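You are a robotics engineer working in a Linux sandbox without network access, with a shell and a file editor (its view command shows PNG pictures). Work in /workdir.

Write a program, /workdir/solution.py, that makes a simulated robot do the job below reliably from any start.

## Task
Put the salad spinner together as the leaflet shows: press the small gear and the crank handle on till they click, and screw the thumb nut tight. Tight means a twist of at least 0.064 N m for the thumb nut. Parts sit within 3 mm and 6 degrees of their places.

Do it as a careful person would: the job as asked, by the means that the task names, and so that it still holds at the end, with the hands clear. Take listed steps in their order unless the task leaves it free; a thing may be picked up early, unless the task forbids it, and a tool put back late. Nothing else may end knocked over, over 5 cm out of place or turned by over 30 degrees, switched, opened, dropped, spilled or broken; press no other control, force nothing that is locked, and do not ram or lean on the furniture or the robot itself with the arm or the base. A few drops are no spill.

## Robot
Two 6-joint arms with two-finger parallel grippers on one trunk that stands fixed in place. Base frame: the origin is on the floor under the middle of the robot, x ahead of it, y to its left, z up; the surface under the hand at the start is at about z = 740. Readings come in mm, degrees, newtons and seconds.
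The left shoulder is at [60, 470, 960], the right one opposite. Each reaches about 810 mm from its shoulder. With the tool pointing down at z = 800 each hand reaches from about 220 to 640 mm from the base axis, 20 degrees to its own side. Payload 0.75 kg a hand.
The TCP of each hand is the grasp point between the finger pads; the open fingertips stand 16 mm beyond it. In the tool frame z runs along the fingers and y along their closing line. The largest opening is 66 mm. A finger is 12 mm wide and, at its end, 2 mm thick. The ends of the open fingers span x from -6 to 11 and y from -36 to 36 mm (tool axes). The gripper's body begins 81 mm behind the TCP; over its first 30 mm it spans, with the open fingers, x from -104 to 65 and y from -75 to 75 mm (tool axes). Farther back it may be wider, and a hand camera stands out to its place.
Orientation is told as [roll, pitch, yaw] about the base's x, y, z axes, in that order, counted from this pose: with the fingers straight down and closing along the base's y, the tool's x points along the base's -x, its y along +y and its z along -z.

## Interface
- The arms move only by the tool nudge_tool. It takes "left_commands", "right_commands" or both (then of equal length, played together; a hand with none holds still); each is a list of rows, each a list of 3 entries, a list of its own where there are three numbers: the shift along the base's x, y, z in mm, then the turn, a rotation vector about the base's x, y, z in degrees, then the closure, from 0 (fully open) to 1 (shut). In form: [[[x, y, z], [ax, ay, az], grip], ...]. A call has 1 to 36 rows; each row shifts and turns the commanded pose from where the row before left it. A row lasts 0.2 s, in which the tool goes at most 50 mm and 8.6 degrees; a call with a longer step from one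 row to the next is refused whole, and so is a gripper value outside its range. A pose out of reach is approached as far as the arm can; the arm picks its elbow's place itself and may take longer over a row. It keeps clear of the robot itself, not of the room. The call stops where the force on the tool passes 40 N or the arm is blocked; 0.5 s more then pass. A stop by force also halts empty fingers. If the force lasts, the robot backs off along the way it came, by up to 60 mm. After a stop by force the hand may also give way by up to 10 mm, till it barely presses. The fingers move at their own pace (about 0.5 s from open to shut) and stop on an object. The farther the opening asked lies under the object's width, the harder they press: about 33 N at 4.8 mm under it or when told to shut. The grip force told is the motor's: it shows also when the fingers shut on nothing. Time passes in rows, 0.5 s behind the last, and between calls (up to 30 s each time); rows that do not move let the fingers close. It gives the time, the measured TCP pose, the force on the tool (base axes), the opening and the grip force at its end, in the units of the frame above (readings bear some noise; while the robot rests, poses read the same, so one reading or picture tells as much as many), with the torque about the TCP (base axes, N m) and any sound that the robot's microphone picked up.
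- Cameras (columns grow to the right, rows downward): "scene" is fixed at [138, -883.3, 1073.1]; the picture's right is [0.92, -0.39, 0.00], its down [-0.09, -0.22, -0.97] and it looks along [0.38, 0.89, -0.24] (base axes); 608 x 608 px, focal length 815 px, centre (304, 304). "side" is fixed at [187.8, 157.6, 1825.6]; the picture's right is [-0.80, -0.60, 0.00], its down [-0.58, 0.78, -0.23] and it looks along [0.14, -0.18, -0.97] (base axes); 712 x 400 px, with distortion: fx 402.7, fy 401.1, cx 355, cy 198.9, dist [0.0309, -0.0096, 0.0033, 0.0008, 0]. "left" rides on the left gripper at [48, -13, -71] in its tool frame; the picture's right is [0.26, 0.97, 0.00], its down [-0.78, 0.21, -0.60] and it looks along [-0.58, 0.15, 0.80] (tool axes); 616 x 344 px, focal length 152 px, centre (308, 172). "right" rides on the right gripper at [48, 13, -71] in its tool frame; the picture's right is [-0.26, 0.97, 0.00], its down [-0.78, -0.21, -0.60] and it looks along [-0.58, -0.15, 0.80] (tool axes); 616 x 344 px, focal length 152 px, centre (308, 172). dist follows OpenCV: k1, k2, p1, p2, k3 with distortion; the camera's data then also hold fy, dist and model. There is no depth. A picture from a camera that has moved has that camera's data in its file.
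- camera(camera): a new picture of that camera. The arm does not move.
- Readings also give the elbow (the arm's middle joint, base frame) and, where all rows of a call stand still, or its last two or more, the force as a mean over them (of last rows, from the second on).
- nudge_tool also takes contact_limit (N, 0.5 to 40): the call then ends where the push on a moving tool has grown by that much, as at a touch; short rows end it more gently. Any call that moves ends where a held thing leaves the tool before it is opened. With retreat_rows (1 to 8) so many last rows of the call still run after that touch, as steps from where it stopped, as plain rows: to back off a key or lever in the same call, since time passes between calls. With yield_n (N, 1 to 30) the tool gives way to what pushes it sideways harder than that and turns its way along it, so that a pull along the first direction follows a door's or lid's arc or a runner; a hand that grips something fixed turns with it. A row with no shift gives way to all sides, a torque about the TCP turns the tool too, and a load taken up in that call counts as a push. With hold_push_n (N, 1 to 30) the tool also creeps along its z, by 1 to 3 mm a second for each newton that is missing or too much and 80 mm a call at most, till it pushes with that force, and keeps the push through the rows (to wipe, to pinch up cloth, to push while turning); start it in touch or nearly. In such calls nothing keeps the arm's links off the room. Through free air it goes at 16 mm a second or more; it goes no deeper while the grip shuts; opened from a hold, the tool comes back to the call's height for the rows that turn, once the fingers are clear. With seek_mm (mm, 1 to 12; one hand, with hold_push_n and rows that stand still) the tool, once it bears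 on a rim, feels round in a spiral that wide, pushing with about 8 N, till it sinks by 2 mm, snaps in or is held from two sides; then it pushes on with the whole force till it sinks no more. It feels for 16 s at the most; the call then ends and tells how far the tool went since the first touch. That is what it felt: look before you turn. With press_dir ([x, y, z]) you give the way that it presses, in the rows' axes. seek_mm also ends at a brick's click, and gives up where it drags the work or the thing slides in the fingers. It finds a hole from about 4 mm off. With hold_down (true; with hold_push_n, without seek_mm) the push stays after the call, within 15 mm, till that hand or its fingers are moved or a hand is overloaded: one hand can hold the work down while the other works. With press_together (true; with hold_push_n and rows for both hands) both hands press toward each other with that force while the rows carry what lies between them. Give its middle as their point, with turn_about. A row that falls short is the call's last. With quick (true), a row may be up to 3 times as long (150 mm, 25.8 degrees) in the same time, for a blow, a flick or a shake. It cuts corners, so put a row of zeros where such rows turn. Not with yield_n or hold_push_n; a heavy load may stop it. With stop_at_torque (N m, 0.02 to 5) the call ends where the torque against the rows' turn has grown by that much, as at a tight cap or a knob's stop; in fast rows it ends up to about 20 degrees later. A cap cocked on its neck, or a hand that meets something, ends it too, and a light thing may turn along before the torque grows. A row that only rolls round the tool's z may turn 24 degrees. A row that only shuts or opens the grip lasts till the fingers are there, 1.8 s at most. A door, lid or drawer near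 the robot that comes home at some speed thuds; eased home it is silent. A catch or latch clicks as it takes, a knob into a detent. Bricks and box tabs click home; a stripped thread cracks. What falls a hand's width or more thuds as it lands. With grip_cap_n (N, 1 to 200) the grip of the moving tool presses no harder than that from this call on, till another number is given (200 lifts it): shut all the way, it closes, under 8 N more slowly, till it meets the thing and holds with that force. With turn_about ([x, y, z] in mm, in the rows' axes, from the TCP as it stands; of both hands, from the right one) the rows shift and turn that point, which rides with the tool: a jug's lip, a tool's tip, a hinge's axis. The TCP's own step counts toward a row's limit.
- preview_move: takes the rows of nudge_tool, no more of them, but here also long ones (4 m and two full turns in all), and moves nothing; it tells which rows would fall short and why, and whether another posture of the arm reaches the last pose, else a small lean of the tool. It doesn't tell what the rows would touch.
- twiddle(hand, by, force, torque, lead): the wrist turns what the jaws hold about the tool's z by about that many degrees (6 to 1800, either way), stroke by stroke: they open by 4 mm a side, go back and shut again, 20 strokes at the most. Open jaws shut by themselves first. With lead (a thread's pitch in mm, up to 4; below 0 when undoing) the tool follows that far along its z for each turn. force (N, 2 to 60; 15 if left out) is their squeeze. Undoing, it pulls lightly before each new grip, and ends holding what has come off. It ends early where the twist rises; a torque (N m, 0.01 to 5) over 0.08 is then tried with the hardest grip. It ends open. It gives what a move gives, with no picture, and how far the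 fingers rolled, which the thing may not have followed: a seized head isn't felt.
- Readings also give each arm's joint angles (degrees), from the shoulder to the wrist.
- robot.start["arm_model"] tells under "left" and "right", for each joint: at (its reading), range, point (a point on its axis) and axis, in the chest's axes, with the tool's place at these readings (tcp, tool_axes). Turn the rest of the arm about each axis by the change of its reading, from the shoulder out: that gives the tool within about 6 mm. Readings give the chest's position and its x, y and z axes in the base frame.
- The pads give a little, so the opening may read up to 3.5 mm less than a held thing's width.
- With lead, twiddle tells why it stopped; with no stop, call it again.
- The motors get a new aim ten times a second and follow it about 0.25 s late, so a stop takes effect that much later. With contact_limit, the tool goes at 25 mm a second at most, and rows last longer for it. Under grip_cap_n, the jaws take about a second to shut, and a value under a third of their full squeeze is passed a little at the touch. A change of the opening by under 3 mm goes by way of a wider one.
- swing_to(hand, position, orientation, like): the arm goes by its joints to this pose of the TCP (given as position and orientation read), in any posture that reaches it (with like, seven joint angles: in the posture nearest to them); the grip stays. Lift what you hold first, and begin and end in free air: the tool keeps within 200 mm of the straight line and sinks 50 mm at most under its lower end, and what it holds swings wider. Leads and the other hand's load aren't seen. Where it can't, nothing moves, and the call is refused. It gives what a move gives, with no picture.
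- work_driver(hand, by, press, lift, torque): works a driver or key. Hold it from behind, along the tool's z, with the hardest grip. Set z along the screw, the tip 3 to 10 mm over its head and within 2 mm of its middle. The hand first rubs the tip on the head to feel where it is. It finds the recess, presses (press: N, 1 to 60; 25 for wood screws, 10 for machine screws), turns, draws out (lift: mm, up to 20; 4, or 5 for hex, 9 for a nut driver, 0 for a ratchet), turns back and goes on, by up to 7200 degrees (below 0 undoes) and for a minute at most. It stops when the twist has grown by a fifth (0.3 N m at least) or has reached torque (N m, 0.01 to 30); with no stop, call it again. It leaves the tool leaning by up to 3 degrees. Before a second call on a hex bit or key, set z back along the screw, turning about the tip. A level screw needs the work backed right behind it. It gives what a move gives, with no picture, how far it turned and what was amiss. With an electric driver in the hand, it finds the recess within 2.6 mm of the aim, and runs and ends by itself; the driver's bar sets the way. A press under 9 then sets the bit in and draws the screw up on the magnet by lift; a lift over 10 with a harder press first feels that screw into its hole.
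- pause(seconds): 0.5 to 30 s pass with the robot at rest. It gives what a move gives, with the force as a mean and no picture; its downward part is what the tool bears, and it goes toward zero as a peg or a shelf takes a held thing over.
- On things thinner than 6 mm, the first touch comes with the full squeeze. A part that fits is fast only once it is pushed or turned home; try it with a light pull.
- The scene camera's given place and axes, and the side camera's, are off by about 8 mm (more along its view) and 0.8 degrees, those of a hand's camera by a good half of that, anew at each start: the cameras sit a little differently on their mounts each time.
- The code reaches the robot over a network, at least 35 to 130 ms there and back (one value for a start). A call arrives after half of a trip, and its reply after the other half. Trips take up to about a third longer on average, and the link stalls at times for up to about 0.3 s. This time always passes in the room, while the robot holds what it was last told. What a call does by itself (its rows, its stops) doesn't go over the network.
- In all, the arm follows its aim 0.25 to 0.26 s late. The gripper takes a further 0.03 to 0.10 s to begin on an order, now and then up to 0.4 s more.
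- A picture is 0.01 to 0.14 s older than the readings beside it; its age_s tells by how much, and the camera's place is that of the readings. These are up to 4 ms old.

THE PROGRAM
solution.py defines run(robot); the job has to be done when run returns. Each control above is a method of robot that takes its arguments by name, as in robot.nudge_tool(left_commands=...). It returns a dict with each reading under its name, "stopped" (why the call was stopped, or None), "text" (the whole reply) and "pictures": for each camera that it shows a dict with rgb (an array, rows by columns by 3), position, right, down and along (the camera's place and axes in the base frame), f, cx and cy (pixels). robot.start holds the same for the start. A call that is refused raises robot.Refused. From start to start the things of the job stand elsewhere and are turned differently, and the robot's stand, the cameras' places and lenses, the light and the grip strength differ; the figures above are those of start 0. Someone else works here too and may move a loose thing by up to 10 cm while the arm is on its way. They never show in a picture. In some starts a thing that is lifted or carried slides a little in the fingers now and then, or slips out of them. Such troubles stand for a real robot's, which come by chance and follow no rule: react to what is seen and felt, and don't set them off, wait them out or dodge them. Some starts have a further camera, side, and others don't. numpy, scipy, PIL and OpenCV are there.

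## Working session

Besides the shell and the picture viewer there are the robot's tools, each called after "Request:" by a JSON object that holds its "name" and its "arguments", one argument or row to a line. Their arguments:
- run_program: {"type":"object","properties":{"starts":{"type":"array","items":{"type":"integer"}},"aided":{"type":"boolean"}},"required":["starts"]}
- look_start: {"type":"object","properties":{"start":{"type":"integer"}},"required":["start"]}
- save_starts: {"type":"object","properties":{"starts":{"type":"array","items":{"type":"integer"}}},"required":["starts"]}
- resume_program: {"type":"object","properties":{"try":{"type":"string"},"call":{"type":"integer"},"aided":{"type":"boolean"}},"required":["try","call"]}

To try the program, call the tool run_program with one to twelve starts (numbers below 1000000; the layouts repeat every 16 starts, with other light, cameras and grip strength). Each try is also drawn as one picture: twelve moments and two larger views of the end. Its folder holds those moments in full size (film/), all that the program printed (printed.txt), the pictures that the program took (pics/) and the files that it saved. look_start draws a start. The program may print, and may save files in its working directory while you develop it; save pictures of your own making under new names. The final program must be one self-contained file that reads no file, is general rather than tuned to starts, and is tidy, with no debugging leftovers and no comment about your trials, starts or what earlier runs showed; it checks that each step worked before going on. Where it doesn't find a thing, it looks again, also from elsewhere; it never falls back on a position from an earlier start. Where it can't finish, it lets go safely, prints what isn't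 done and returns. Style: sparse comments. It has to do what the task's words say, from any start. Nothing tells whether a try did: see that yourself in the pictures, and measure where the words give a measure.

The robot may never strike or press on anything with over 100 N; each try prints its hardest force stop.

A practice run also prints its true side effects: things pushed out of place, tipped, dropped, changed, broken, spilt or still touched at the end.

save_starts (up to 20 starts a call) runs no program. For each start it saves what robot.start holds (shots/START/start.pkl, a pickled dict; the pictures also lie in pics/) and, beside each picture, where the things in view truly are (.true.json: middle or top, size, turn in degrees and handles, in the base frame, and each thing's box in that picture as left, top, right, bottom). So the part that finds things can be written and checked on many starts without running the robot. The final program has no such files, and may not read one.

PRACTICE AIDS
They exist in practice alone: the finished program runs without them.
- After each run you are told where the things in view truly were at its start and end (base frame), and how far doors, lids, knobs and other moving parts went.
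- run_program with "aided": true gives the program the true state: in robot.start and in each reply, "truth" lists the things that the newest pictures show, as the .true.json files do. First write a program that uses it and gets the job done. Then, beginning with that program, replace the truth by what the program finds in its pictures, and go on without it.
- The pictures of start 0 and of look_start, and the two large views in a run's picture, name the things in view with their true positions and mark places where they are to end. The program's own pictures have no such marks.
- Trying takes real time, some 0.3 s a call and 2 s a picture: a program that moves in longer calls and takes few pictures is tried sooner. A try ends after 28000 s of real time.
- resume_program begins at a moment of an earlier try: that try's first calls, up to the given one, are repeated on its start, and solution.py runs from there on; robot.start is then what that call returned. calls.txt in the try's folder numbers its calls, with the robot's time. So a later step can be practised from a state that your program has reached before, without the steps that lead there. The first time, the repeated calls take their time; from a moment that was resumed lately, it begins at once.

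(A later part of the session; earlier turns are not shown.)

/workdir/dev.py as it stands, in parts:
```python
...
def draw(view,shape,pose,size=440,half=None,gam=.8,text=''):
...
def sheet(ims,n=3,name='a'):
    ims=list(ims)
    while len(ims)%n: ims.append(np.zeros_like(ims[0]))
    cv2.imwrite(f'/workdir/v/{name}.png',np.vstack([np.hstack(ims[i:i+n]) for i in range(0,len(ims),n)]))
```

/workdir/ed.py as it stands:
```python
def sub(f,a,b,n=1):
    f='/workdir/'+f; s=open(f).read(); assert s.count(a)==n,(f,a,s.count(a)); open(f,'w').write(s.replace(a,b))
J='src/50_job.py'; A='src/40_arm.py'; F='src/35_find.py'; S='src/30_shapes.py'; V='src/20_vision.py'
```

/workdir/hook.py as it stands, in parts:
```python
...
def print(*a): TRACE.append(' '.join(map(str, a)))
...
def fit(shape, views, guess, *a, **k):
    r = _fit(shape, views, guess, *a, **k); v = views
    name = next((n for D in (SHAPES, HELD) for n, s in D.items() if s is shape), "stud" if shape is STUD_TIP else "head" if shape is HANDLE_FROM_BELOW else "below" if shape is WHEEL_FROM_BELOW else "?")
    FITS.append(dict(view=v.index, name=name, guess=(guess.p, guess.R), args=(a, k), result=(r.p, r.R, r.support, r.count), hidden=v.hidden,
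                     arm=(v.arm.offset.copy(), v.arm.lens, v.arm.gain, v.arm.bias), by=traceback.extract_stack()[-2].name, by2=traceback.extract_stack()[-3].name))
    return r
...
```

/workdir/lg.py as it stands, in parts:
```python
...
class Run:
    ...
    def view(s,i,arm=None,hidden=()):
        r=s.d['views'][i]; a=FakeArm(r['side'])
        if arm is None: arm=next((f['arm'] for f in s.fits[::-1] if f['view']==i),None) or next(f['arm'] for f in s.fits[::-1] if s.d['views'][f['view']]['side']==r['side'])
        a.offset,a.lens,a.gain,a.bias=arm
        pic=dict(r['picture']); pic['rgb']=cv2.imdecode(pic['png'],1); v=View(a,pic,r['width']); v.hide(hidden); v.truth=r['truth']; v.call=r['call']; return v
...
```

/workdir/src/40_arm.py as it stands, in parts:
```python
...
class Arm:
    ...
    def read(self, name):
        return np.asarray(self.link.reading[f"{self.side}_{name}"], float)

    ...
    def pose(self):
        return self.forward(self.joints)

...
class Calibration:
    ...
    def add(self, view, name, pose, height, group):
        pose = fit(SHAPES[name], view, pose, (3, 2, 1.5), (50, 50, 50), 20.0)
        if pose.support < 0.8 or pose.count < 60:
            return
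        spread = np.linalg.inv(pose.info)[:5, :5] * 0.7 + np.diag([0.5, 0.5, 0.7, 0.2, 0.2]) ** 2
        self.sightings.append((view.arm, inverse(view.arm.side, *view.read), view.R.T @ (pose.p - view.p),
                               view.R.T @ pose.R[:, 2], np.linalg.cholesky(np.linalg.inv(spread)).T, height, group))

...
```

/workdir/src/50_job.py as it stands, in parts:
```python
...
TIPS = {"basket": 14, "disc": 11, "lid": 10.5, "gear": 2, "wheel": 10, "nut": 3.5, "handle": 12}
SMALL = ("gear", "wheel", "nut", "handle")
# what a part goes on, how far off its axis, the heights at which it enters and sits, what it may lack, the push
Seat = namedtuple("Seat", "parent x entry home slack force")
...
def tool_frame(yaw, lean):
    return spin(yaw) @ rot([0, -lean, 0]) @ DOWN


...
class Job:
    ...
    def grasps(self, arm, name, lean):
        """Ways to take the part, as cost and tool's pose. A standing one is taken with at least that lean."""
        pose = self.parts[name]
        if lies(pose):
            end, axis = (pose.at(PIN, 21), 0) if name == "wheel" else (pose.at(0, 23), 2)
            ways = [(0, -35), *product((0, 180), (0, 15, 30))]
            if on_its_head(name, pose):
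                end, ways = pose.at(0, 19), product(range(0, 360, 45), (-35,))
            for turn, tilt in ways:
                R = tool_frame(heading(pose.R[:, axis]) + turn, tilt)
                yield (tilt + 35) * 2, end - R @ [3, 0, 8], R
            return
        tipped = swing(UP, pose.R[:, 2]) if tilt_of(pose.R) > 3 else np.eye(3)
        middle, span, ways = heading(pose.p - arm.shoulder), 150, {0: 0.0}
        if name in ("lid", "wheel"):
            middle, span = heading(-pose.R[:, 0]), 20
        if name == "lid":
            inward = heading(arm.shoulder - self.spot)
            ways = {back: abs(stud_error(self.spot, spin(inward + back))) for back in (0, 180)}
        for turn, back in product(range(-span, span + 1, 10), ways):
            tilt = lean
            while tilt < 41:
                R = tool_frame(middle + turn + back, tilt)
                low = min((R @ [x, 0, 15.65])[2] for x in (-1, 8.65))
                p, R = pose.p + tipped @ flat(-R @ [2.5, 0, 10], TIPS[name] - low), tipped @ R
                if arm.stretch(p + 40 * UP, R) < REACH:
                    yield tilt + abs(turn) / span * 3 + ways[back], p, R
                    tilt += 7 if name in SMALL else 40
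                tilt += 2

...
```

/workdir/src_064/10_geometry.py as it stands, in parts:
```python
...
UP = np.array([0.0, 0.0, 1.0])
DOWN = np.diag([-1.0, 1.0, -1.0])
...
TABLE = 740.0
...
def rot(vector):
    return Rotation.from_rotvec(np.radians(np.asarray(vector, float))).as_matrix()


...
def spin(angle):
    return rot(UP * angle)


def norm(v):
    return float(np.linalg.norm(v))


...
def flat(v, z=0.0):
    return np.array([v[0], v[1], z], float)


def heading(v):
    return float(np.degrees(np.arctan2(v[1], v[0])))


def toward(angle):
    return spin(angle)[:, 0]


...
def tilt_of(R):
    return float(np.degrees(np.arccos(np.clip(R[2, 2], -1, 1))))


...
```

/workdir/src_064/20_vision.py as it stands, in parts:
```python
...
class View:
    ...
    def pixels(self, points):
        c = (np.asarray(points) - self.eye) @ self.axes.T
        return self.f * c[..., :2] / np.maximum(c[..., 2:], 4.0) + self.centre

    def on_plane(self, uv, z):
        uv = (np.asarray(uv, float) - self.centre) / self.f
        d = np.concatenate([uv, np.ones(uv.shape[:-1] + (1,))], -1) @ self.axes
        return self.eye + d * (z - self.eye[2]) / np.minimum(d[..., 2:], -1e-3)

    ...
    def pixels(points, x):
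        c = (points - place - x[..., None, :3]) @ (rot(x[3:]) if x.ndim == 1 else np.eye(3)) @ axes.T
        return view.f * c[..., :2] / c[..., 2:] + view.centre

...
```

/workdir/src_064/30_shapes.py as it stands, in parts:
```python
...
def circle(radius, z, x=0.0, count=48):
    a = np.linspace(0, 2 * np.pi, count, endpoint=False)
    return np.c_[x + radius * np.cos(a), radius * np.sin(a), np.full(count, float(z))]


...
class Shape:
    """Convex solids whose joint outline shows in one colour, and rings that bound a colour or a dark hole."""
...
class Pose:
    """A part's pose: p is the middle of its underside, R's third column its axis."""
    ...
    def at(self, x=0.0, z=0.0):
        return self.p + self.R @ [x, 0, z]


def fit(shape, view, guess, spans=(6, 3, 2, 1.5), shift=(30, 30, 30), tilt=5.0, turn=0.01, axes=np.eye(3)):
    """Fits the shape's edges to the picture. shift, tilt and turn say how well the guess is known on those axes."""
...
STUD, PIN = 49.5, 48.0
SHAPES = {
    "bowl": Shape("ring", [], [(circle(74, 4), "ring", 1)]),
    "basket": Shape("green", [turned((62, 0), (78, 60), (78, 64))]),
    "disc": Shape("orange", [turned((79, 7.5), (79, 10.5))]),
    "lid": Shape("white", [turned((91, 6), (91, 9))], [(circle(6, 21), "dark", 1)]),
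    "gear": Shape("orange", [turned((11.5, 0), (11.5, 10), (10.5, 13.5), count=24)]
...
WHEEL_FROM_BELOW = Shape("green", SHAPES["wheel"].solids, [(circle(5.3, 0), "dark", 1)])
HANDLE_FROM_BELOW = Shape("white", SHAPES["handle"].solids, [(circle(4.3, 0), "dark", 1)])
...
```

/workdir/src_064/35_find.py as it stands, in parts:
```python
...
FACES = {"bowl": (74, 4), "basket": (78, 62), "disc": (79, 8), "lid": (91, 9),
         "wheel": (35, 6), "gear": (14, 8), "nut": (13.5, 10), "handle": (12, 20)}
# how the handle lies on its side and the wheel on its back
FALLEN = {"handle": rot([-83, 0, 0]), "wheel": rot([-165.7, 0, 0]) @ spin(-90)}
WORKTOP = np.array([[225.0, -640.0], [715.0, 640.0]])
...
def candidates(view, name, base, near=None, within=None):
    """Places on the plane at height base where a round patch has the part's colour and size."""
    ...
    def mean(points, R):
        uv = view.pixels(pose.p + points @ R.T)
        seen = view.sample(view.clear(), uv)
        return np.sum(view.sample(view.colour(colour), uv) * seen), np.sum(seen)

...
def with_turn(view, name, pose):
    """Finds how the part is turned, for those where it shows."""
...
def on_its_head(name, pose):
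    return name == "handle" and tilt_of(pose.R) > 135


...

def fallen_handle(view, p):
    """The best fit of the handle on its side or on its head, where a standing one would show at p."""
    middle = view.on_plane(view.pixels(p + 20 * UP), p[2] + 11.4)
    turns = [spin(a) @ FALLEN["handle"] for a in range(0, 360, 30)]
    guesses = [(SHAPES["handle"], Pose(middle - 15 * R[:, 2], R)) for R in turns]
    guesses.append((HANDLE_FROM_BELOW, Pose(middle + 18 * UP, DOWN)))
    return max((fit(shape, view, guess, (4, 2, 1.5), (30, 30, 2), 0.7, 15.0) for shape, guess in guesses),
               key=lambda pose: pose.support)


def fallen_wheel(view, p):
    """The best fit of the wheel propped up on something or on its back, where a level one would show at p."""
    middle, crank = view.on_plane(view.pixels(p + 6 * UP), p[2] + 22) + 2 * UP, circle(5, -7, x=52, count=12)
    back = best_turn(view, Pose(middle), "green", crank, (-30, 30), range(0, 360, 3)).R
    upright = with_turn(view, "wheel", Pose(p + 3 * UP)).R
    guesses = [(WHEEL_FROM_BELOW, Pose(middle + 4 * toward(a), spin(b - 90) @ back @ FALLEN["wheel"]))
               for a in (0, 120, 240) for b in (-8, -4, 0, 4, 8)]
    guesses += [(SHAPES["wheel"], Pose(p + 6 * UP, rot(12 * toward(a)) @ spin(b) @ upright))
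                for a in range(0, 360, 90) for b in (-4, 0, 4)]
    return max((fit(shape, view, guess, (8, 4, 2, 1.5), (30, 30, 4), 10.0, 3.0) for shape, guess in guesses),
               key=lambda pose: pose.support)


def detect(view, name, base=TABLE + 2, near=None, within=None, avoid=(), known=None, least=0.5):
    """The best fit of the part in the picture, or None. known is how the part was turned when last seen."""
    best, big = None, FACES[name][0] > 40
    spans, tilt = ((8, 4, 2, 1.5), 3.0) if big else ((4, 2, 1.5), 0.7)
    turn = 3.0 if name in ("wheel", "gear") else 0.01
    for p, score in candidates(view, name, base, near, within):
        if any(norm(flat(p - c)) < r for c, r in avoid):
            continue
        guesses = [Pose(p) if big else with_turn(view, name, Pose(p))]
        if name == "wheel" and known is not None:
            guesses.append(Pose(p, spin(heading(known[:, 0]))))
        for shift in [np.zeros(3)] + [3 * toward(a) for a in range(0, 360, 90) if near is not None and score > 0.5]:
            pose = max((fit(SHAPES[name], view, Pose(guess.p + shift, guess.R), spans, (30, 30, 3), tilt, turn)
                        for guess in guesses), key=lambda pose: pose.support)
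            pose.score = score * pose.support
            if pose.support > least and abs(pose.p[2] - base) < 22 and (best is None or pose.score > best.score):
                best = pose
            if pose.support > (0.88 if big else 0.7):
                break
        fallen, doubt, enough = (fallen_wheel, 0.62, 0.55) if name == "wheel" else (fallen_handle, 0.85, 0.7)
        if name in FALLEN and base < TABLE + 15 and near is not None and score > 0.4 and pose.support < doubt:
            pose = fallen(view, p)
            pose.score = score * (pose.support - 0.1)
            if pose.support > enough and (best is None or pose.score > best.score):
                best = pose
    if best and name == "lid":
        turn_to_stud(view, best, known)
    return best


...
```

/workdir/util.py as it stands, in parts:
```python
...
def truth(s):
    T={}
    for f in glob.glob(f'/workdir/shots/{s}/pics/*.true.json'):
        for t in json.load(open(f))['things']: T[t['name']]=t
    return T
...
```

View /workdir/v/a.png

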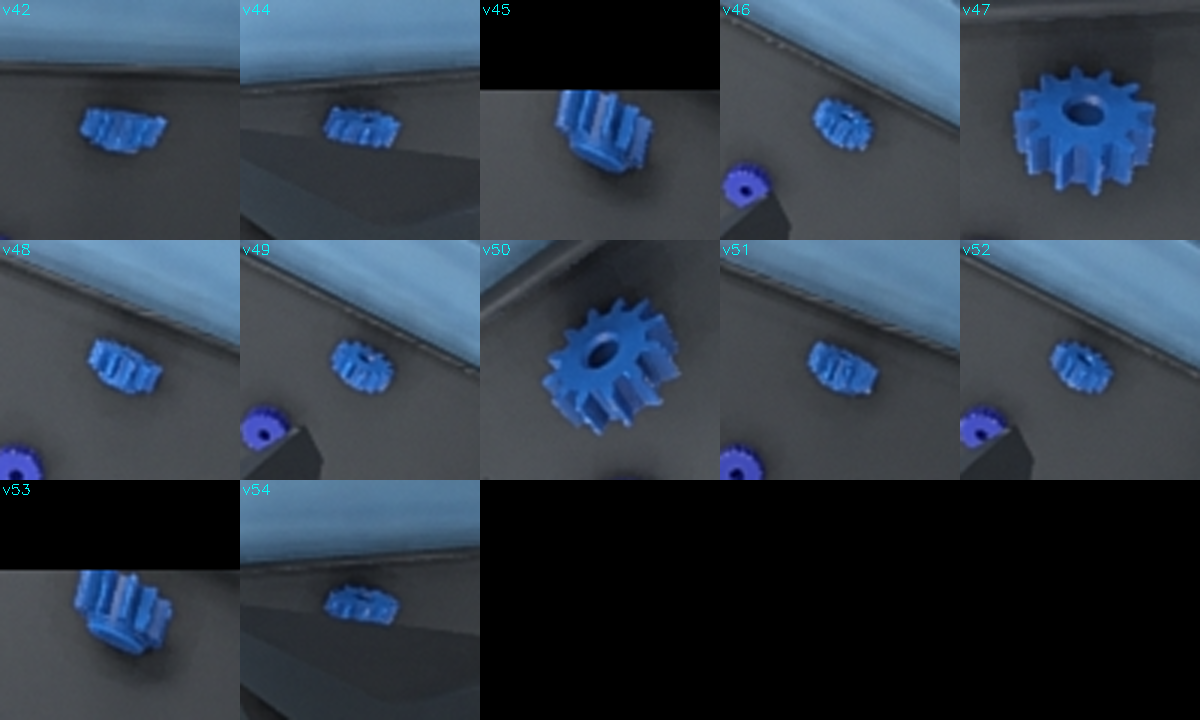

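```bash
cd /workdir && cp -r src src_070 && python3 - <<'E'
from ed import *
sub(F,'''# how the handle lies on its side and the wheel on its back
FALLEN = {"handle": rot([-83, 0, 0]), "wheel": rot([-165.7, 0, 0]) @ spin(-90)}''','''# how the wheel lies on its back and the other small parts on their sides
FALLEN = {"wheel": rot([-165.7, 0, 0]) @ spin(-90), "gear": rot([-90, 0, 0]) @ spin(15),
          "nut": rot([-90, 0, 0]), "handle": rot([-83, 0, 0])}''')
sub(F,'''def fallen_handle(view, p):
    """The best fit of the handle on its side or on its head, where a standing one would show at p."""
    middle = view.on_plane(view.pixels(p + 20 * UP), p[2] + 11.4)
    turns = [spin(a) @ FALLEN["handle"] for a in range(0, 360, 30)]
    guesses = [(SHAPES["handle"], Pose(middle - 15 * R[:, 2], R)) for R in turns]
    guesses.append((HANDLE_FROM_BELOW, Pose(middle + 18 * UP, DOWN)))
''','''def fallen_part(view, name, p):
    """The best fit of the part on its side, or of the handle on its head, where a standing one would show at p."""
    radius, half = {"gear": (15.9, 6), "nut": (13.5, 7), "handle": (11.4, 15)}[name]
    middle = view.on_plane(view.pixels(p + FACES[name][1] * UP), p[2] + radius)
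    turns = [spin(a) @ FALLEN[name] for a in range(0, 360, 30)]
    guesses = [(SHAPES[name], Pose(middle - half * R[:, 2], R)) for R in turns]
    guesses += [(HANDLE_FROM_BELOW, Pose(middle + 18 * UP, DOWN))] * (name == "handle")
''')
E
cat > t91.py <<'E'
from lg import *
def both(v,name,c,base):
    out=[]
    for p,score in candidates(v,name,base,flat(c,base),60)[:1]:
        up=max((fit(SHAPES[name],v,Pose(g.p+s,g.R),(4,2,1.5),(30,30,3),.7,3. if name=='gear' else .01) for g in [with_turn(v,name,Pose(p))] for s in [np.zeros(3)]+[3*toward(a) for a in range(0,360,90)]),key=lambda q:q.support)
        f=fallen_part(v,name,p); return score,up,f
if __name__=='__main__':
  r=Run('070_start214'); V=r.d['views']; ims=[]
  for i in [i for i,v in enumerate(V) if 191<v['call']<330]:
    v=r.view(i); c=np.array(v.truth['gear']['centre'],float); b=both(v,'gear',c,743)
    if not b: print(i,None); continue
    s,up,f=b; print(i,f'd {norm(v.eye-c):.0f} score {s:.2f} up {up.support:.2f} fallen {f.support:.2f}/{f.count} head {heading(f.R[:,2]):.0f}',f.at(0,6.75)-c)
E
python3 t91.py
```

```text
41 None
42 d 266 score 0.71 up 0.29 fallen 0.98/54 head -4 [ 3.31  0.61 -0.58]
43 None
44 d 323 score 0.50 up 0.23 fallen 0.79/15 head 178 [ 2.75  0.39 -0.96]
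45 d 231 score 0.61 up 0.23 fallen 0.38/23 head 179 [ 2.27  5.48 -1.21]
46 d 269 score 0.94 up 0.51 fallen 0.86/30 head 176 [ 1.1   0.54 -0.89]
47 d 115 score 0.87 up 0.44 fallen 0.39/33 head 157 [ 2.59  0.65 -1.53]
48 d 236 score 0.80 up 0.20 fallen 0.93/39 head -3 [ 2.54  0.56 -0.9 ]
49 d 261 score 0.95 up 0.56 fallen 0.91/32 head 178 [ 1.8   0.86 -0.8 ]
50 d 117 score 0.87 up 0.36 fallen 0.43/37 head 177 [ 2.56 -0.22 -0.69]
51 d 241 score 0.80 up 0.22 fallen 0.85/35 head -6 [ 3.01  0.09 -0.82]
52 d 262 score 0.94 up 0.45 fallen 0.85/29 head 178 [ 1.79  0.45 -0.81]
53 d 232 score 0.62 up 0.19 fallen 0.55/33 head -180 [ 2.63 -0.07 -0.74]
54 d 323 score 0.48 up 0.17 fallen 0.88/15 head 177 [ 1.83  0.21 -1.  ]
55 None
56 d 367 score 0.67 up 0.39 fallen 0.84/27 head -3 [ 2.67 -1.6  -1.16]
57 d 352 score 0.49 up 0.21 fallen 0.82/46 head -2 [ 4.25 -0.55 -0.84]
58 None
59 None
60 None
61 None
62 d 125 score 0.80 up 0.24 fallen 0.64/49 head 2 [ 3.97 -0.19  0.15]
63 d 234 score 0.81 up 0.21 fallen 0.93/39 head -4 [ 3.05  0.1  -0.65]
64 d 259 score 0.94 up 0.52 fallen 0.82/32 head -5 [ 3.89  0.67 -0.94]
65 d 115 score 0.80 up 0.18 fallen 0.45/37 head -6 [ 4.45  1.95 -1.35]
66 d 237 score 0.80 up 0.21 fallen 0.98/43 head -5 [ 2.95 -0.24 -0.71]
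67 d 264 score 0.94 up 0.52 fallen 0.74/26 head 178 [ 1.44  0.75 -0.81]
68 d 123 score 0.69 up 0.18 fallen 0.81/61 head -3 [ 3.82  0.43 -0.3 ]
69 d 236 score 0.80 up 0.21 fallen 0.86/37 head -5 [ 2.86 -0.03 -0.61]
70 d 264 score 0.95 up 0.51 fallen 0.81/29 head 178 [ 1.86  1.12 -0.85]
71 None
72 d 123 score 0.82 up 0.37 fallen 0.52/44 head 4 [ 3.4   1.35 -0.24]
73 d 236 score 0.80 up 0.24 fallen 0.96/45 head -2 [ 2.7   0.43 -0.74]
74 d 261 score 0.95 up 0.50 fallen 0.81/30 head 178 [ 2.04  0.69 -0.9 ]
75 d 118 score 0.81 up 0.24 fallen 0.49/40 head 3 [ 2.53  1.33 -0.53]
76 d 240 score 0.78 up 0.23 fallen 0.83/35 head -2 [ 2.8   0.41 -0.71]
77 d 262 score 0.94 up 0.46 fallen 0.83/29 head 178 [ 1.74  0.34 -0.84]
78 d 124 score 0.79 up 0.25 fallen 0.64/50 head -1 [2.34 1.62 0.02]
79 d 242 score 0.80 up 0.26 fallen 0.93/41 head -3 [ 3.03  0.48 -0.77]
80 d 260 score 0.95 up 0.58 fallen 0.82/28 head 178 [ 1.74  0.76 -0.94]
81 d 123 score 0.65 up 0.19 fallen 0.94/84 head -4 [ 3.87 -0.57  0.91]
82 d 235 score 0.81 up 0.24 fallen 0.91/39 head -4 [ 2.99 -0.08 -0.66]
83 d 262 score 0.94 up 0.51 fallen 0.86/30 head 178 [ 1.57  0.61 -0.88]
84 d 112 score 0.76 up 0.34 fallen 0.31/28 head -158 [ 1.61  0.09 -0.39]
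85 d 240 score 0.80 up 0.22 fallen 0.88/38 head -1 [ 2.95  0.63 -0.66]
86 d 260 score 0.94 up 0.54 fallen 0.80/28 head 179 [ 1.77  0.4  -0.78]
87 d 121 score 0.77 up 0.25 fallen 0.46/36 head 2 [ 4.57 -1.59 -0.79]
88 d 238 score 0.80 up 0.22 fallen 0.90/36 head -1 [ 3.08  0.5  -0.83]
89 d 261 score 0.95 up 0.58 fallen 0.83/29 head 176 [ 1.4   0.48 -0.85]
90 None
91 d 118 score 0.77 up 0.22 fallen 0.46/35 head -6 [ 3.87  3.43 -0.27]
92 d 235 score 0.81 up 0.20 fallen 0.93/41 head -4 [ 3.05  0.   -0.71]
93 d 262 score 0.94 up 0.59 fallen 0.77/27 head 178 [ 1.25  0.29 -0.86]
```

```bash
cd /workdir && cat > t92.py <<'E'
from t91 import *
r=Run('070_start214'); ims=[]
for i in [47,50,62,65,68,72,75,78,81,84,87,91]:
    v=r.view(i); c=np.array(v.truth['gear']['centre'],float); s,up,f=both(v,'gear',c,743)
    ims.append(draw(v,SHAPES['gear'],f,280,text=f'v{i} {f.support:.2f} {heading(f.R[:,2]):.0f}'))
sheet(ims,4)
E
python3 t92.py
```

```text
(no output)
```

View /workdir/v/a.png

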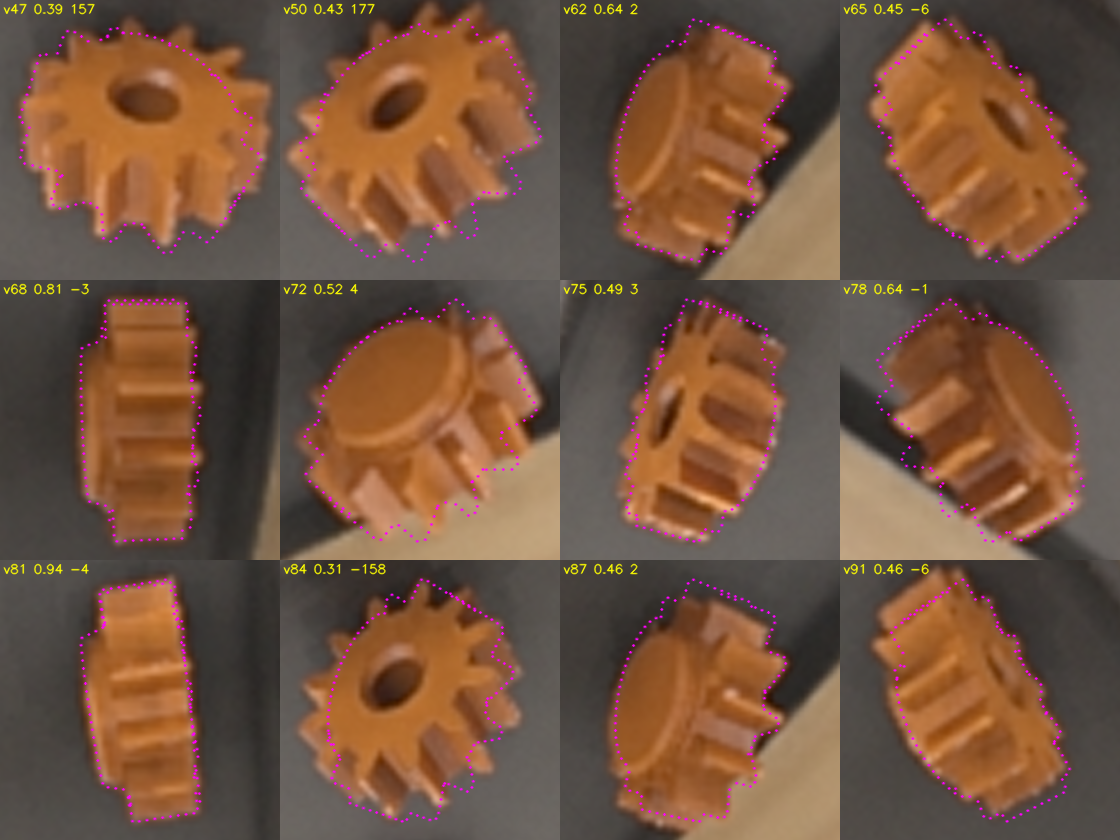

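```bash
cd /workdir && cat src/20_vision.py | sed -n 1,110p
```

```text
# ---------------------------------------------------------------- pictures

def mount(side):
    """Nominal place and axes (rows: right, down, along) of a hand's camera in its tool frame."""
    s = -SIDE[side]
    along = unit([-0.5767, -0.1526 * s, 0.8025])
    right = unit([-0.256 * s, 0.9667, 0])
    right = unit(right - along * (along @ right))
    return np.array([48.05, 12.8 * s, -70.8]), np.array([right, np.cross(along, right), along])


def finger_edges(width):
    """Points and tangents on the outline of both fingers, in the tool frame."""
    points, tangents = [], []
    for s in (1, -1):
        for a, b, t in (((8.65, 2.0, 15.65), (15.55, 16.6, -18), np.linspace(0.08, 1, 24)),
                        ((-1.04, 0.14, 15.65), (8.65, 0.14, 15.65), np.linspace(0.2, 0.8, 6)),
                        ((-25.2, 6.8, -52), (-1.04, 0.11, 15.65), np.linspace(0, 0.95, 36))):
            a, b = (np.array([x, s * (width / 2 + y), z]) for x, y, z in (a, b))
            points.append(a + (b - a) * t[:, None])
            tangents.append(np.tile(unit(b - a) * s, (len(t), 1)))
    return np.vstack(points), np.vstack(tangents)


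FINGER_SLICES = [(15.65, -1.0, 8.7, 0.0, 2.0), (-18, -13.0, 15.6, 0.0, 16.6), (-35, -19.0, 24.0, 2.0, 26.0),
                 (-52, -25.2, 31.0, 5.0, 33.0), (-62, -27.0, 28.0, 5.0, 33.0)]


def finger_solids(width):
    for s in (1, -1):
        boxes = [[(x, s * (width / 2 + y), z) for x in (x0, x1) for y in (y0, y1)]
                 for z, x0, x1, y0, y1 in FINGER_SLICES]
        for a, b in zip(boxes, boxes[1:]):
            yield np.array(a + b)


class View:
    """One picture of a hand's camera, with the pose that the arm read for its tool."""

    def __init__(self, arm, picture, width):
        self.arm, self.width = arm, width
        self.rgb = np.asarray(picture["rgb"], np.float32)
        self.f, self.centre = picture["f"], np.array([picture["cx"], picture["cy"]]) - 0.5
        place, axes = mount(arm.side)
        u, _, v = np.linalg.svd(np.array([picture["right"], picture["down"], picture["along"]]).T @ axes)
        self.read = np.asarray(picture["position"], float) - u @ v @ place - arm.bias, u @ v
        self.hidden, self.maps = [], {}
        self.place()

    def place(self):
        self.p, self.R = self.arm.forward(inverse(self.arm.side, *self.read))
        place, axes = self.arm.lens
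        self.eye, self.axes = self.p + self.R @ place, axes @ self.R.T
        return self

    def hide(self, solids):
        self.hidden = list(solids)
        self.maps.pop("clear", None)

    def pixels(self, points):
        c = (np.asarray(points) - self.eye) @ self.axes.T
        return self.f * c[..., :2] / np.maximum(c[..., 2:], 4.0) + self.centre

    def on_plane(self, uv, z):
        uv = (np.asarray(uv, float) - self.centre) / self.f
        d = np.concatenate([uv, np.ones(uv.shape[:-1] + (1,))], -1) @ self.axes
        return self.eye + d * (z - self.eye[2]) / np.minimum(d[..., 2:], -1e-3)

    def clear(self):
        """1 where neither the fingers nor what they hold hide the room."""
        if "clear" not in self.maps:
            mask = np.ones(self.rgb.shape[:2], np.uint8)
            for solid in [self.p + s @ self.R.T for s in finger_solids(self.width)] + self.hidden:
                uv = self.pixels(solid).astype(np.float32)
                cv2.fillConvexPoly(mask, np.rint(cv2.convexHull(uv)).astype(np.int32), 0)
            mask[0] = mask[-50:] = mask[:, [0, -1]] = 0
            self.maps["clear"] = cv2.erode(mask, np.ones((3, 3), np.uint8)).astype(np.float32)
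        return self.maps["clear"]

    def colour(self, name):
        """How much each pixel looks like that colour, 0 to 1."""
        if name not in self.maps:
            r, g, b = np.moveaxis(gaussian_filter(self.rgb, (0.5, 0.5, 0)) * self.arm.gain + 5, 2, 0)
            rg, gb = np.log(r / g), np.log(g / b)
            self.maps[name] = {
                "green": lambda: ramp(-rg, 0.02, 0.22) * ramp(gb, 0.1, 0.26),
                "ring": lambda: ramp(-rg, -0.08, 0.1) * ramp(gb, 0.03, 0.1),
                "orange": lambda: ramp(rg, 0.28, 0.46) * ramp(gb / np.maximum(rg, 0.3), 0.45, 0.75),
                "red": lambda: ramp(rg - 1.3 * gb, 0.0, 0.35) * ramp(rg, 0.15, 0.4),
                "white": lambda: ramp(-np.hypot(rg - 0.03, gb - 0.07), -0.27, -0.12) * ramp(g, 70, 125),
                "wood": lambda: ramp(-np.hypot(rg - 0.22, (gb - 0.36) * 0.7), -0.17, -0.11) * ramp(g, 55, 75),
                "dark": lambda: -np.log(r + g + b + 60) * 1.5,
            }[name]().astype(np.float32)
        return self.maps[name]

    def sample(self, image, uv):
        return map_coordinates(image, [uv[..., 1], uv[..., 0]], order=1, mode="nearest")

    def edges(self, uv, normals, colour, span):
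        """Where the colour ends along each outward normal, and how sure that is."""
        s = np.arange(-span - 3, span + 3.01, 0.25)
        line = uv[:, None] + s[None, :, None] * normals[:, None]
        slopes = [gaussian_filter1d(self.sample(layer, line), 2.6, axis=1, order=1) * 4
                  for layer in np.moveaxis(self.rgb, 2, 0)]
        strength = np.sqrt(sum(g ** 2 for g in slopes))
        like = gaussian_filter1d(self.sample(self.colour(colour), line), 2, axis=1)
        gate = np.clip(np.roll(like, 7, 1) - np.roll(like, -7, 1), 0, 1)
        peak = (strength >= np.roll(strength, 1, 1)) & (strength > np.roll(strength, -1, 1))
        score = np.sqrt(np.minimum(strength, 60)) * gate * peak * (1 - 0.35 * (s / (span + 1)) ** 2)
```

```bash
cd /workdir && cat > t93.py <<'E'
from t91 import *
r=Run('070_start214'); ims=[]
HOLE=Shape("orange", SHAPES["gear"].solids, [(circle(4.3, 0), "dark", 1)])
for i in [47,50,62,65,68,72,75,78,81,84,87,91]:
    v=r.view(i); c=np.array(v.truth['gear']['centre'],float)+[3,.5,-.7]
    row=[]
    for ph in (0,7.5,15,22.5):
        R=spin(-93)@rot([-90,0,0])@spin(ph)
        f=max((fit(SHAPES['gear'],v,Pose(c-6.75*R[:,2]+s,R),(4,2,1.5),(30,30,2),3.,5.) for s in [0]+[2*toward(a) for a in range(0,360,90)]),key=lambda q:q.support); row.append(f)
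    f=max(row,key=lambda q:q.support)
    print(i,[round(q.support,2) for q in row], np.degrees(np.arcsin(f.R[2,0])), tilt_of(f.R))
    ims.append(draw(v,HOLE,f,280,text=f'v{i} {f.support:.2f} {heading(f.R[:,2]):.0f}'))
sheet(ims,4)
E
python3 t93.py
```

```text
47 [0.96, 0.89, 0.64, 0.98] -25.747014098132194 90.42601812426497
50 [0.96, 0.78, 0.52, 0.95] 3.1385321489256306 90.1271873965689
62 [0.93, 0.72, 0.69, 0.93] 2.5078849094934905 89.91738073882296
65 [0.98, 0.72, 0.64, 0.99] -25.416871310524044 90.49986213806895
68 [0.93, 0.84, 0.84, 0.93] 0.06377122542866534 90.38867023255669
72 [0.91, 0.74, 0.63, 0.9] 2.3044518141285115 91.68459987687241
75 [0.88, 0.76, 0.78, 0.89] -25.52249417475091 90.82657490159794
78 [0.89, 0.69, 0.72, 0.88] 1.7963700243350493 89.95243773049353
81 [0.96, 0.97, 0.93, 0.97] -5.9057015217954305 90.52767180661802
84 [0.94, 0.87, 0.67, 0.94] -26.11224297979488 90.083936981417
87 [0.91, 0.8, 0.64, 0.91] 2.1810277166692464 90.41821581036183
91 [0.99, 0.73, 0.73, 0.93] 1.8552972610540879 89.48425426576962
```

View /workdir/v/a.png

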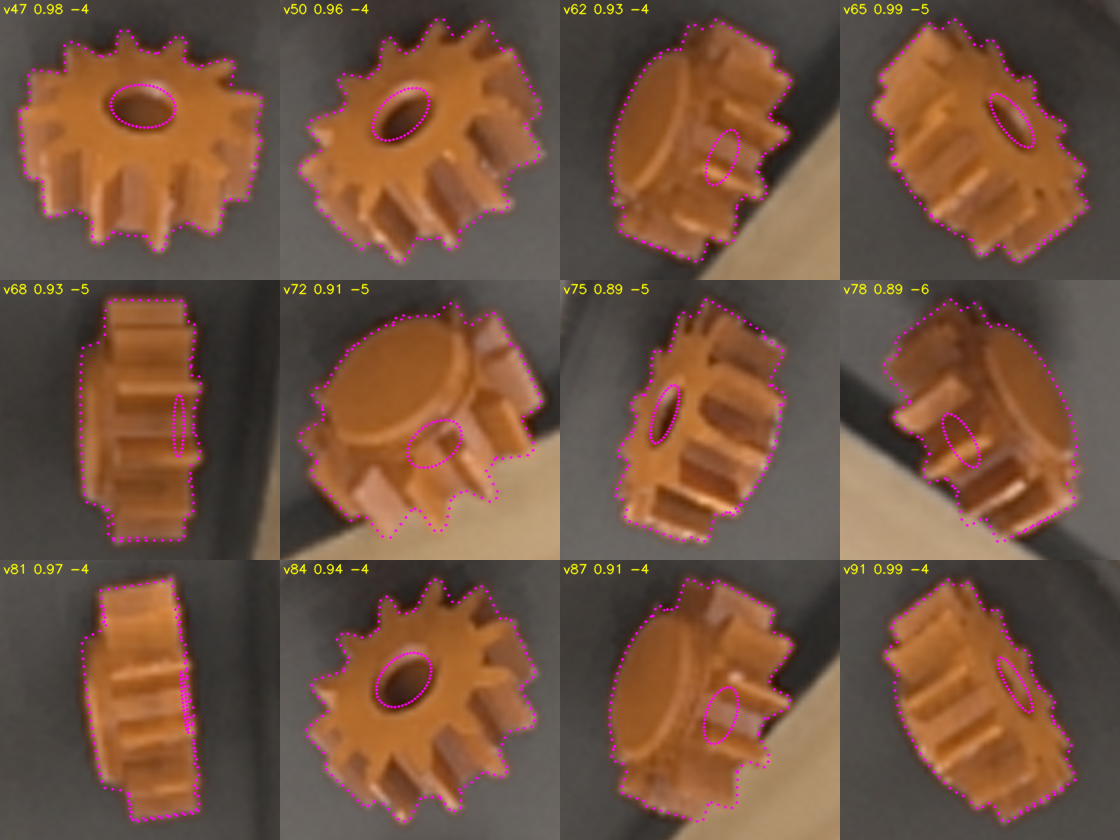

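```bash
cd /workdir && grep -n "FROM_BELOW\|FALLEN\|on_its_head\|footing" src/*.py hook.py lg.py | cut -c1-170; sed -n '/def plan_grasp/,/return best/p' src/50_job.py
```

```text
src/30_shapes.py:115:WHEEL_FROM_BELOW = Shape("green", SHAPES["wheel"].solids, [(circle(5.3, 0), "dark", 1)])
src/30_shapes.py:116:HANDLE_FROM_BELOW = Shape("white", SHAPES["handle"].solids, [(circle(4.3, 0), "dark", 1)])
src/35_find.py:9:FALLEN = {"wheel": rot([-165.7, 0, 0]) @ spin(-90), "gear": rot([-90, 0, 0]) @ spin(15),
src/35_find.py:92:def on_its_head(name, pose):
src/35_find.py:100:def footing(name, pose):
src/35_find.py:102:    return pose.p[2] + (lowest(name, pose.R) if name in FALLEN else 0)
src/35_find.py:109:    turns = [spin(a) @ FALLEN[name] for a in range(0, 360, 30)]
src/35_find.py:111:    guesses += [(HANDLE_FROM_BELOW, Pose(middle + 18 * UP, DOWN))] * (name == "handle")
src/35_find.py:121:    guesses = [(WHEEL_FROM_BELOW, Pose(middle + 4 * toward(a), spin(b - 90) @ back @ FALLEN["wheel"]))
src/35_find.py:149:        if name in FALLEN and base < TABLE + 15 and near is not None and score > 0.4 and pose.support < doubt:
src/50_job.py:283:            if on_its_head(name, pose):
src/50_job.py:327:            old = flat(self.parts[name].p, footing(name, self.parts[name]))
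src/50_job.py:338:            error = footing(name, pose) - self.table.height(pose.p)
src/50_job.py:432:        if on_its_head(arm.holds, self.parts[arm.holds]):
src/50_job.py:435:            return spin(out) @ FALLEN[arm.holds]
hook.py:28:    name = next((n for D in (SHAPES, HELD) for n, s in D.items() if s is shape), "stud" if shape is STUD_TIP else "head" if shape is HANDLE_FROM_BELOW else "be
lg.py:21:            ims.append(draw(v,STUD_TIP if f['name']=='stud' else HANDLE_FROM_BELOW if f['name']=='head' else WHEEL_FROM_BELOW if f['name']=='below' else SHAPES[f
    def plan_grasp(self, arm, name, lean, kept=None):
        """The cost and the tool's pose of the best grasp; one close to the orientation kept is preferred."""
        points, best = gripper_points(WIDTHS[name] + 18), (np.inf, None, None)
        obstacles, rims = self.obstacles(name), self.table.rims(self.parts[name].p)
        for cost, p, R in self.grasps(arm, name, lean):
            world, joints = p + points @ R.T, arm.inverse(p, R)
            cost += 2 * np.maximum(12 - clearance(world, obstacles), 0).sum()
            cost += 3 * np.max(6 - clearance(world, rims), initial=0) + 5 * max(abs(joints[5]) - 160, 0)
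            cost += 5 * (kept is not None and norm(rotvec(R @ kept.T)) > 25)
            for tried in self.blocked.get(name, ()):
                cost += 30 * (abs(R[:, 1] @ tried[:, 1]) > 0.9) + 80 * (norm(rotvec(R @ tried.T)) < 6)
            if arm.stretch(p + 40 * UP, R) < REACH and abs(joints[3]) < 100 and 12 < joints[4] < 118 and cost < best[0]:
                best = cost, p, R
        return best
```

```bash
cd /workdir && python3 - <<'E'
from ed import *
sub(S,'''WHEEL_FROM_BELOW = Shape("green", SHAPES["wheel"].solids, [(circle(5.3, 0), "dark", 1)])
HANDLE_FROM_BELOW = Shape("white", SHAPES["handle"].solids, [(circle(4.3, 0), "dark", 1)])
''','''FROM_BELOW = {name: Shape(SHAPES[name].colour, SHAPES[name].solids, [(circle(bore, 0), "dark", 1)])
              for name, bore in (("wheel", 5.3), ("gear", 4.3), ("handle", 4.3))}
''')
sub(F,'''FALLEN = {"wheel": rot([-165.7, 0, 0]) @ spin(-90), "gear": rot([-90, 0, 0]) @ spin(15),
          "nut": rot([-90, 0, 0]), "handle": rot([-83, 0, 0])}''','''FALLEN = {"wheel": rot([-165.7, 0, 0]) @ spin(-90), "gear": rot([-90, 0, 0]), "nut": rot([-90, 0, 0]),
          "handle": rot([-83, 0, 0])}''')
sub(F,'''    return name == "handle" and tilt_of(pose.R) > 135''','''    return name != "wheel" and tilt_of(pose.R) > 135''')
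s=open(F).read()
a=s.index('def fallen_part'); b=s.index('def fallen_wheel')
s=s[:a]+s[b:]
a=s.index('def detect')
s=s[:a]+'''def fallen_part(view, name, p):
    """The best fit of the part on its side or on its head, where a standing one would show at p."""
    if name == "wheel":
        return fallen_wheel(view, p)
    radius, height = {"gear": (16.3, 13.5), "nut": (13.5, 14), "handle": (11.4, 30)}[name]
    middle = lambda z: view.on_plane(view.pixels(p + FACES[name][1] * UP), p[2] + z)
    rolls = [spin(a) for a in ((-10, 0, 10) if name == "gear" else (0,))]
    turns = [spin(a) @ FALLEN[name] @ roll for a in range(0, 360, 30) for roll in rolls]
    guesses = [(SHAPES[name], Pose(middle(radius) - height / 2 * R[:, 2], R)) for R in turns]
    if name in FROM_BELOW:
        guesses += [(FROM_BELOW[name], Pose(middle(10) + (height - 10) * UP, DOWN @ roll)) for roll in rolls]
    tilt = 3.0 if name == "gear" else 0.7
    return max((fit(shape, view, guess, (4, 2, 1.5), (30, 30, 2), tilt, 15.0) for shape, guess in guesses),
               key=lambda pose: pose.support)


'''+s[a:]
open(F,'w').write(s)
sub(F,'WHEEL_FROM_BELOW','FROM_BELOW["wheel"]')
sub(F,'''        fallen, doubt, enough = (fallen_wheel, 0.62, 0.55) if name == "wheel" else (fallen_handle, 0.85, 0.7)
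''','''        doubt, enough = {"wheel": (0.62, 0.55), "handle": (0.85, 0.7)}.get(name, (0.75, 0.7))
''')
sub(F,'pose = fallen(view, p)','pose = fallen_part(view, name, p)')
sub('hook.py','''"head" if shape is HANDLE_FROM_BELOW else "below" if shape is WHEEL_FROM_BELOW else''','''"head" if shape is FROM_BELOW["handle"] else "below" if shape is FROM_BELOW["wheel"] else "gearback" if shape is FROM_BELOW["gear"] else''')
sub('lg.py','''HANDLE_FROM_BELOW if f['name']=='head' else WHEEL_FROM_BELOW if f['name']=='below' else''','''FROM_BELOW['handle'] if f['name']=='head' else FROM_BELOW['wheel'] if f['name']=='below' else FROM_BELOW['gear'] if f['name']=='gearback' else''')
sub(J,'''            end, axis = (pose.at(PIN, 21), 0) if name == "wheel" else (pose.at(0, 23), 2)
            ways = [(0, -35), *product((0, 180), (0, 15, 30))]
            if on_its_head(name, pose):
                end, ways = pose.at(0, 19), product(range(0, 360, 45), (-35,))
            for turn, tilt in ways:
                R = tool_frame(heading(pose.R[:, axis]) + turn, tilt)
                yield (tilt + 35) * 2, end - R @ [3, 0, 8], R
''','''            x, z, depth = FALLEN_GRIPS[name]
            ways = [(0, -35), *product((0, 180), (0, 15, 30))]
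            if on_its_head(name, pose):
                z, ways = min(z, 19), product(range(0, 360, 45), (-35,))
            for turn, tilt in ways:
                R = tool_frame(heading(pose.R[:, 0 if name == "wheel" else 2]) + turn, tilt)
                yield (tilt + 35) * 2, pose.at(x, z) - R @ [3, 0, depth], R
''')
sub(J,'''SMALL = ("gear", "wheel", "nut", "handle")
''','''# where a fallen part is gripped, off and along its axis, and how far beyond the TCP
FALLEN_GRIPS = {"gear": (0, 5, 11), "wheel": (PIN, 21, 8), "nut": (0, 8.5, 11), "handle": (0, 23, 8)}
SMALL = ("gear", "wheel", "nut", "handle")
''')
E
python3 t91.py | grep -v None | cut -c1-70 | awk '{print $1,$3,$7,$9,$11}' | paste - - - -
cat > t94.py <<'E'
from lg import *
from multiprocessing import Pool
def one(d):
    out=[]
    try: r=Run(d)
    except Exception as e: return out
    seen=set()
    for f in r.fits:
        if f['name'] in('gear','nut') and f.get('by2')=='detect' and (f['view'],f['name']) not in seen:
            seen.add((f['view'],f['name'])); n=f['name']
            v=r.view(f['view'],f['arm']); t=v.truth.get(n)
            if not t or 'tilt' not in t or t['foot_top_z'][0]>750 or t['tilt']>5: continue
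            c=np.array(t['centre'],float); t0=time.process_time()
            q=detect(v,n,TABLE+2,flat(c,742),115,least=.3)
            if q and norm(flat(q.p-c))<40: out.append((d,f['view'],n,round(norm(v.eye-c)),round(q.support,2),round(tilt_of(q.R)),round(time.process_time()-t0,1)))
    return out
if __name__=='__main__':
    D=[d.split('/')[-2] for t in sys.argv[1:] for d in sorted(glob.glob(f'/workdir/runs/{t}*/'))]
    O=sum(Pool().map(one,D),[])
    for n in('gear','nut'):
        o=[x for x in O if x[2]==n]; print(n,len(o),'support<.75',sum(x[4]<.75 for x in o),'cpu',np.mean([x[6] for x in o]),max(x[6] for x in o)); [print(x) for x in o if x[5]>45]
E
nproc; timeout 500 python3 t94.py 057 060 061 062 063
```

```text
42 266 0.29 1.00/46 -4	44 323 0.23 0.96/23 -4	45 231 0.23 0.46/26 178	46 269 0.51 0.95/39 -2
47 115 0.44 0.96/85 -3	48 236 0.20 0.98/43 -6	49 261 0.56 0.95/36 -1	50 117 0.36 0.95/81 -5
51 241 0.22 1.00/43 -5	52 262 0.45 0.92/35 -2	53 232 0.19 0.71/35 -5	54 323 0.17 0.89/17 179
56 367 0.39 0.87/27 -4	57 352 0.21 0.83/45 -2	62 125 0.24 0.88/69 -3	63 234 0.21 1.00/44 -4
64 259 0.52 0.97/36 -7	65 115 0.18 0.98/81 -4	66 237 0.21 1.00/44 -4	67 264 0.52 0.95/36 -2
68 123 0.18 0.92/69 -5	69 236 0.21 1.00/44 -4	70 264 0.51 0.88/37 -2	72 123 0.37 0.91/79 -5
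73 236 0.24 1.00/43 -3	74 261 0.50 0.95/35 -0	75 118 0.24 0.87/74 -4	76 240 0.23 1.00/40 -4
77 262 0.46 0.95/35 -6	78 124 0.25 0.76/60 -5	79 242 0.26 1.00/41 -4	80 260 0.58 0.95/37 -1
81 123 0.19 0.96/96 -2	82 235 0.24 1.00/41 -4	83 262 0.51 0.97/37 -1	84 112 0.34 0.91/92 -5
85 240 0.22 1.00/42 -4	86 260 0.54 0.97/37 -1	87 121 0.25 0.88/70 -3	88 238 0.22 1.00/45 -3
89 261 0.58 0.97/35 -2	91 118 0.22 0.47/35 -7	92 235 0.20 1.00/38 -4	93 262 0.59 0.97/34 -1
2
gear 170 support<.75 62 cpu 0.14 0.4
('057_start115', 0, 'gear', 467, 0.86, 90, 0.3)
('057_start115', 2, 'gear', 503, 0.76, 90, 0.3)
('057_start115', 3, 'gear', 406, 0.74, 180, 0.3)
('057_start99', 2, 'gear', 498, 0.78, 90, 0.3)
('060_start122', 4, 'gear', 349, 0.79, 90, 0.3)
('060_start126', 2, 'gear', 479, 0.79, 90, 0.3)
('060_start126', 5, 'gear', 403, 0.86, 90, 0.3)
('060_start127', 4, 'gear', 355, 0.79, 89, 0.3)
('060_start127', 5, 'gear', 437, 0.83, 90, 0.3)
('060_start131', 3, 'gear', 452, 0.77, 90, 0.3)
('060_start131', 5, 'gear', 380, 0.71, 89, 0.3)
('063_start134', 0, 'gear', 431, 0.81, 90, 0.3)
('063_start134', 3, 'gear', 416, 0.84, 90, 0.3)
('063_start134', 5, 'gear', 371, 0.71, 90, 0.3)
('063_start135', 2, 'gear', 340, 0.71, 89, 0.3)
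('063_start136', 0, 'gear', 340, 0.76, 91, 0.3)
('063_start137', 3, 'gear', 406, 0.74, 90, 0.3)
('063_start149', 0, 'gear', 399, 0.82, 90, 0.3)
('063_start150', 0, 'gear', 374, 0.73, 90, 0.3)
('063_start150', 3, 'gear', 391, 0.77, 180, 0.3)
('063_start150', 5, 'gear', 366, 0.89, 90, 0.3)
nut 156 support<.75 6 cpu 0.010256410256410256 0.1
('057_start115', 3, 'nut', 490, 0.92, 90, 0.1)
('057_start115', 4, 'nut', 340, 0.86, 90, 0.1)
('060_start120', 5, 'nut', 452, 0.87, 90, 0.1)
('060_start131', 4, 'nut', 340, 0.86, 90, 0.1)
('060_start131', 5, 'nut', 427, 0.87, 90, 0.1)
('063_start134', 5, 'nut', 389, 0.94, 90, 0.1)
('063_start148', 5, 'nut', 368, 0.94, 90, 0.1)
('063_start150', 3, 'nut', 434, 1.0, 90, 0.1)
('063_start150', 5, 'nut', 385, 1.0, 90, 0.1)
('063_start151', 5, 'nut', 372, 0.72, 90, 0.1)
```

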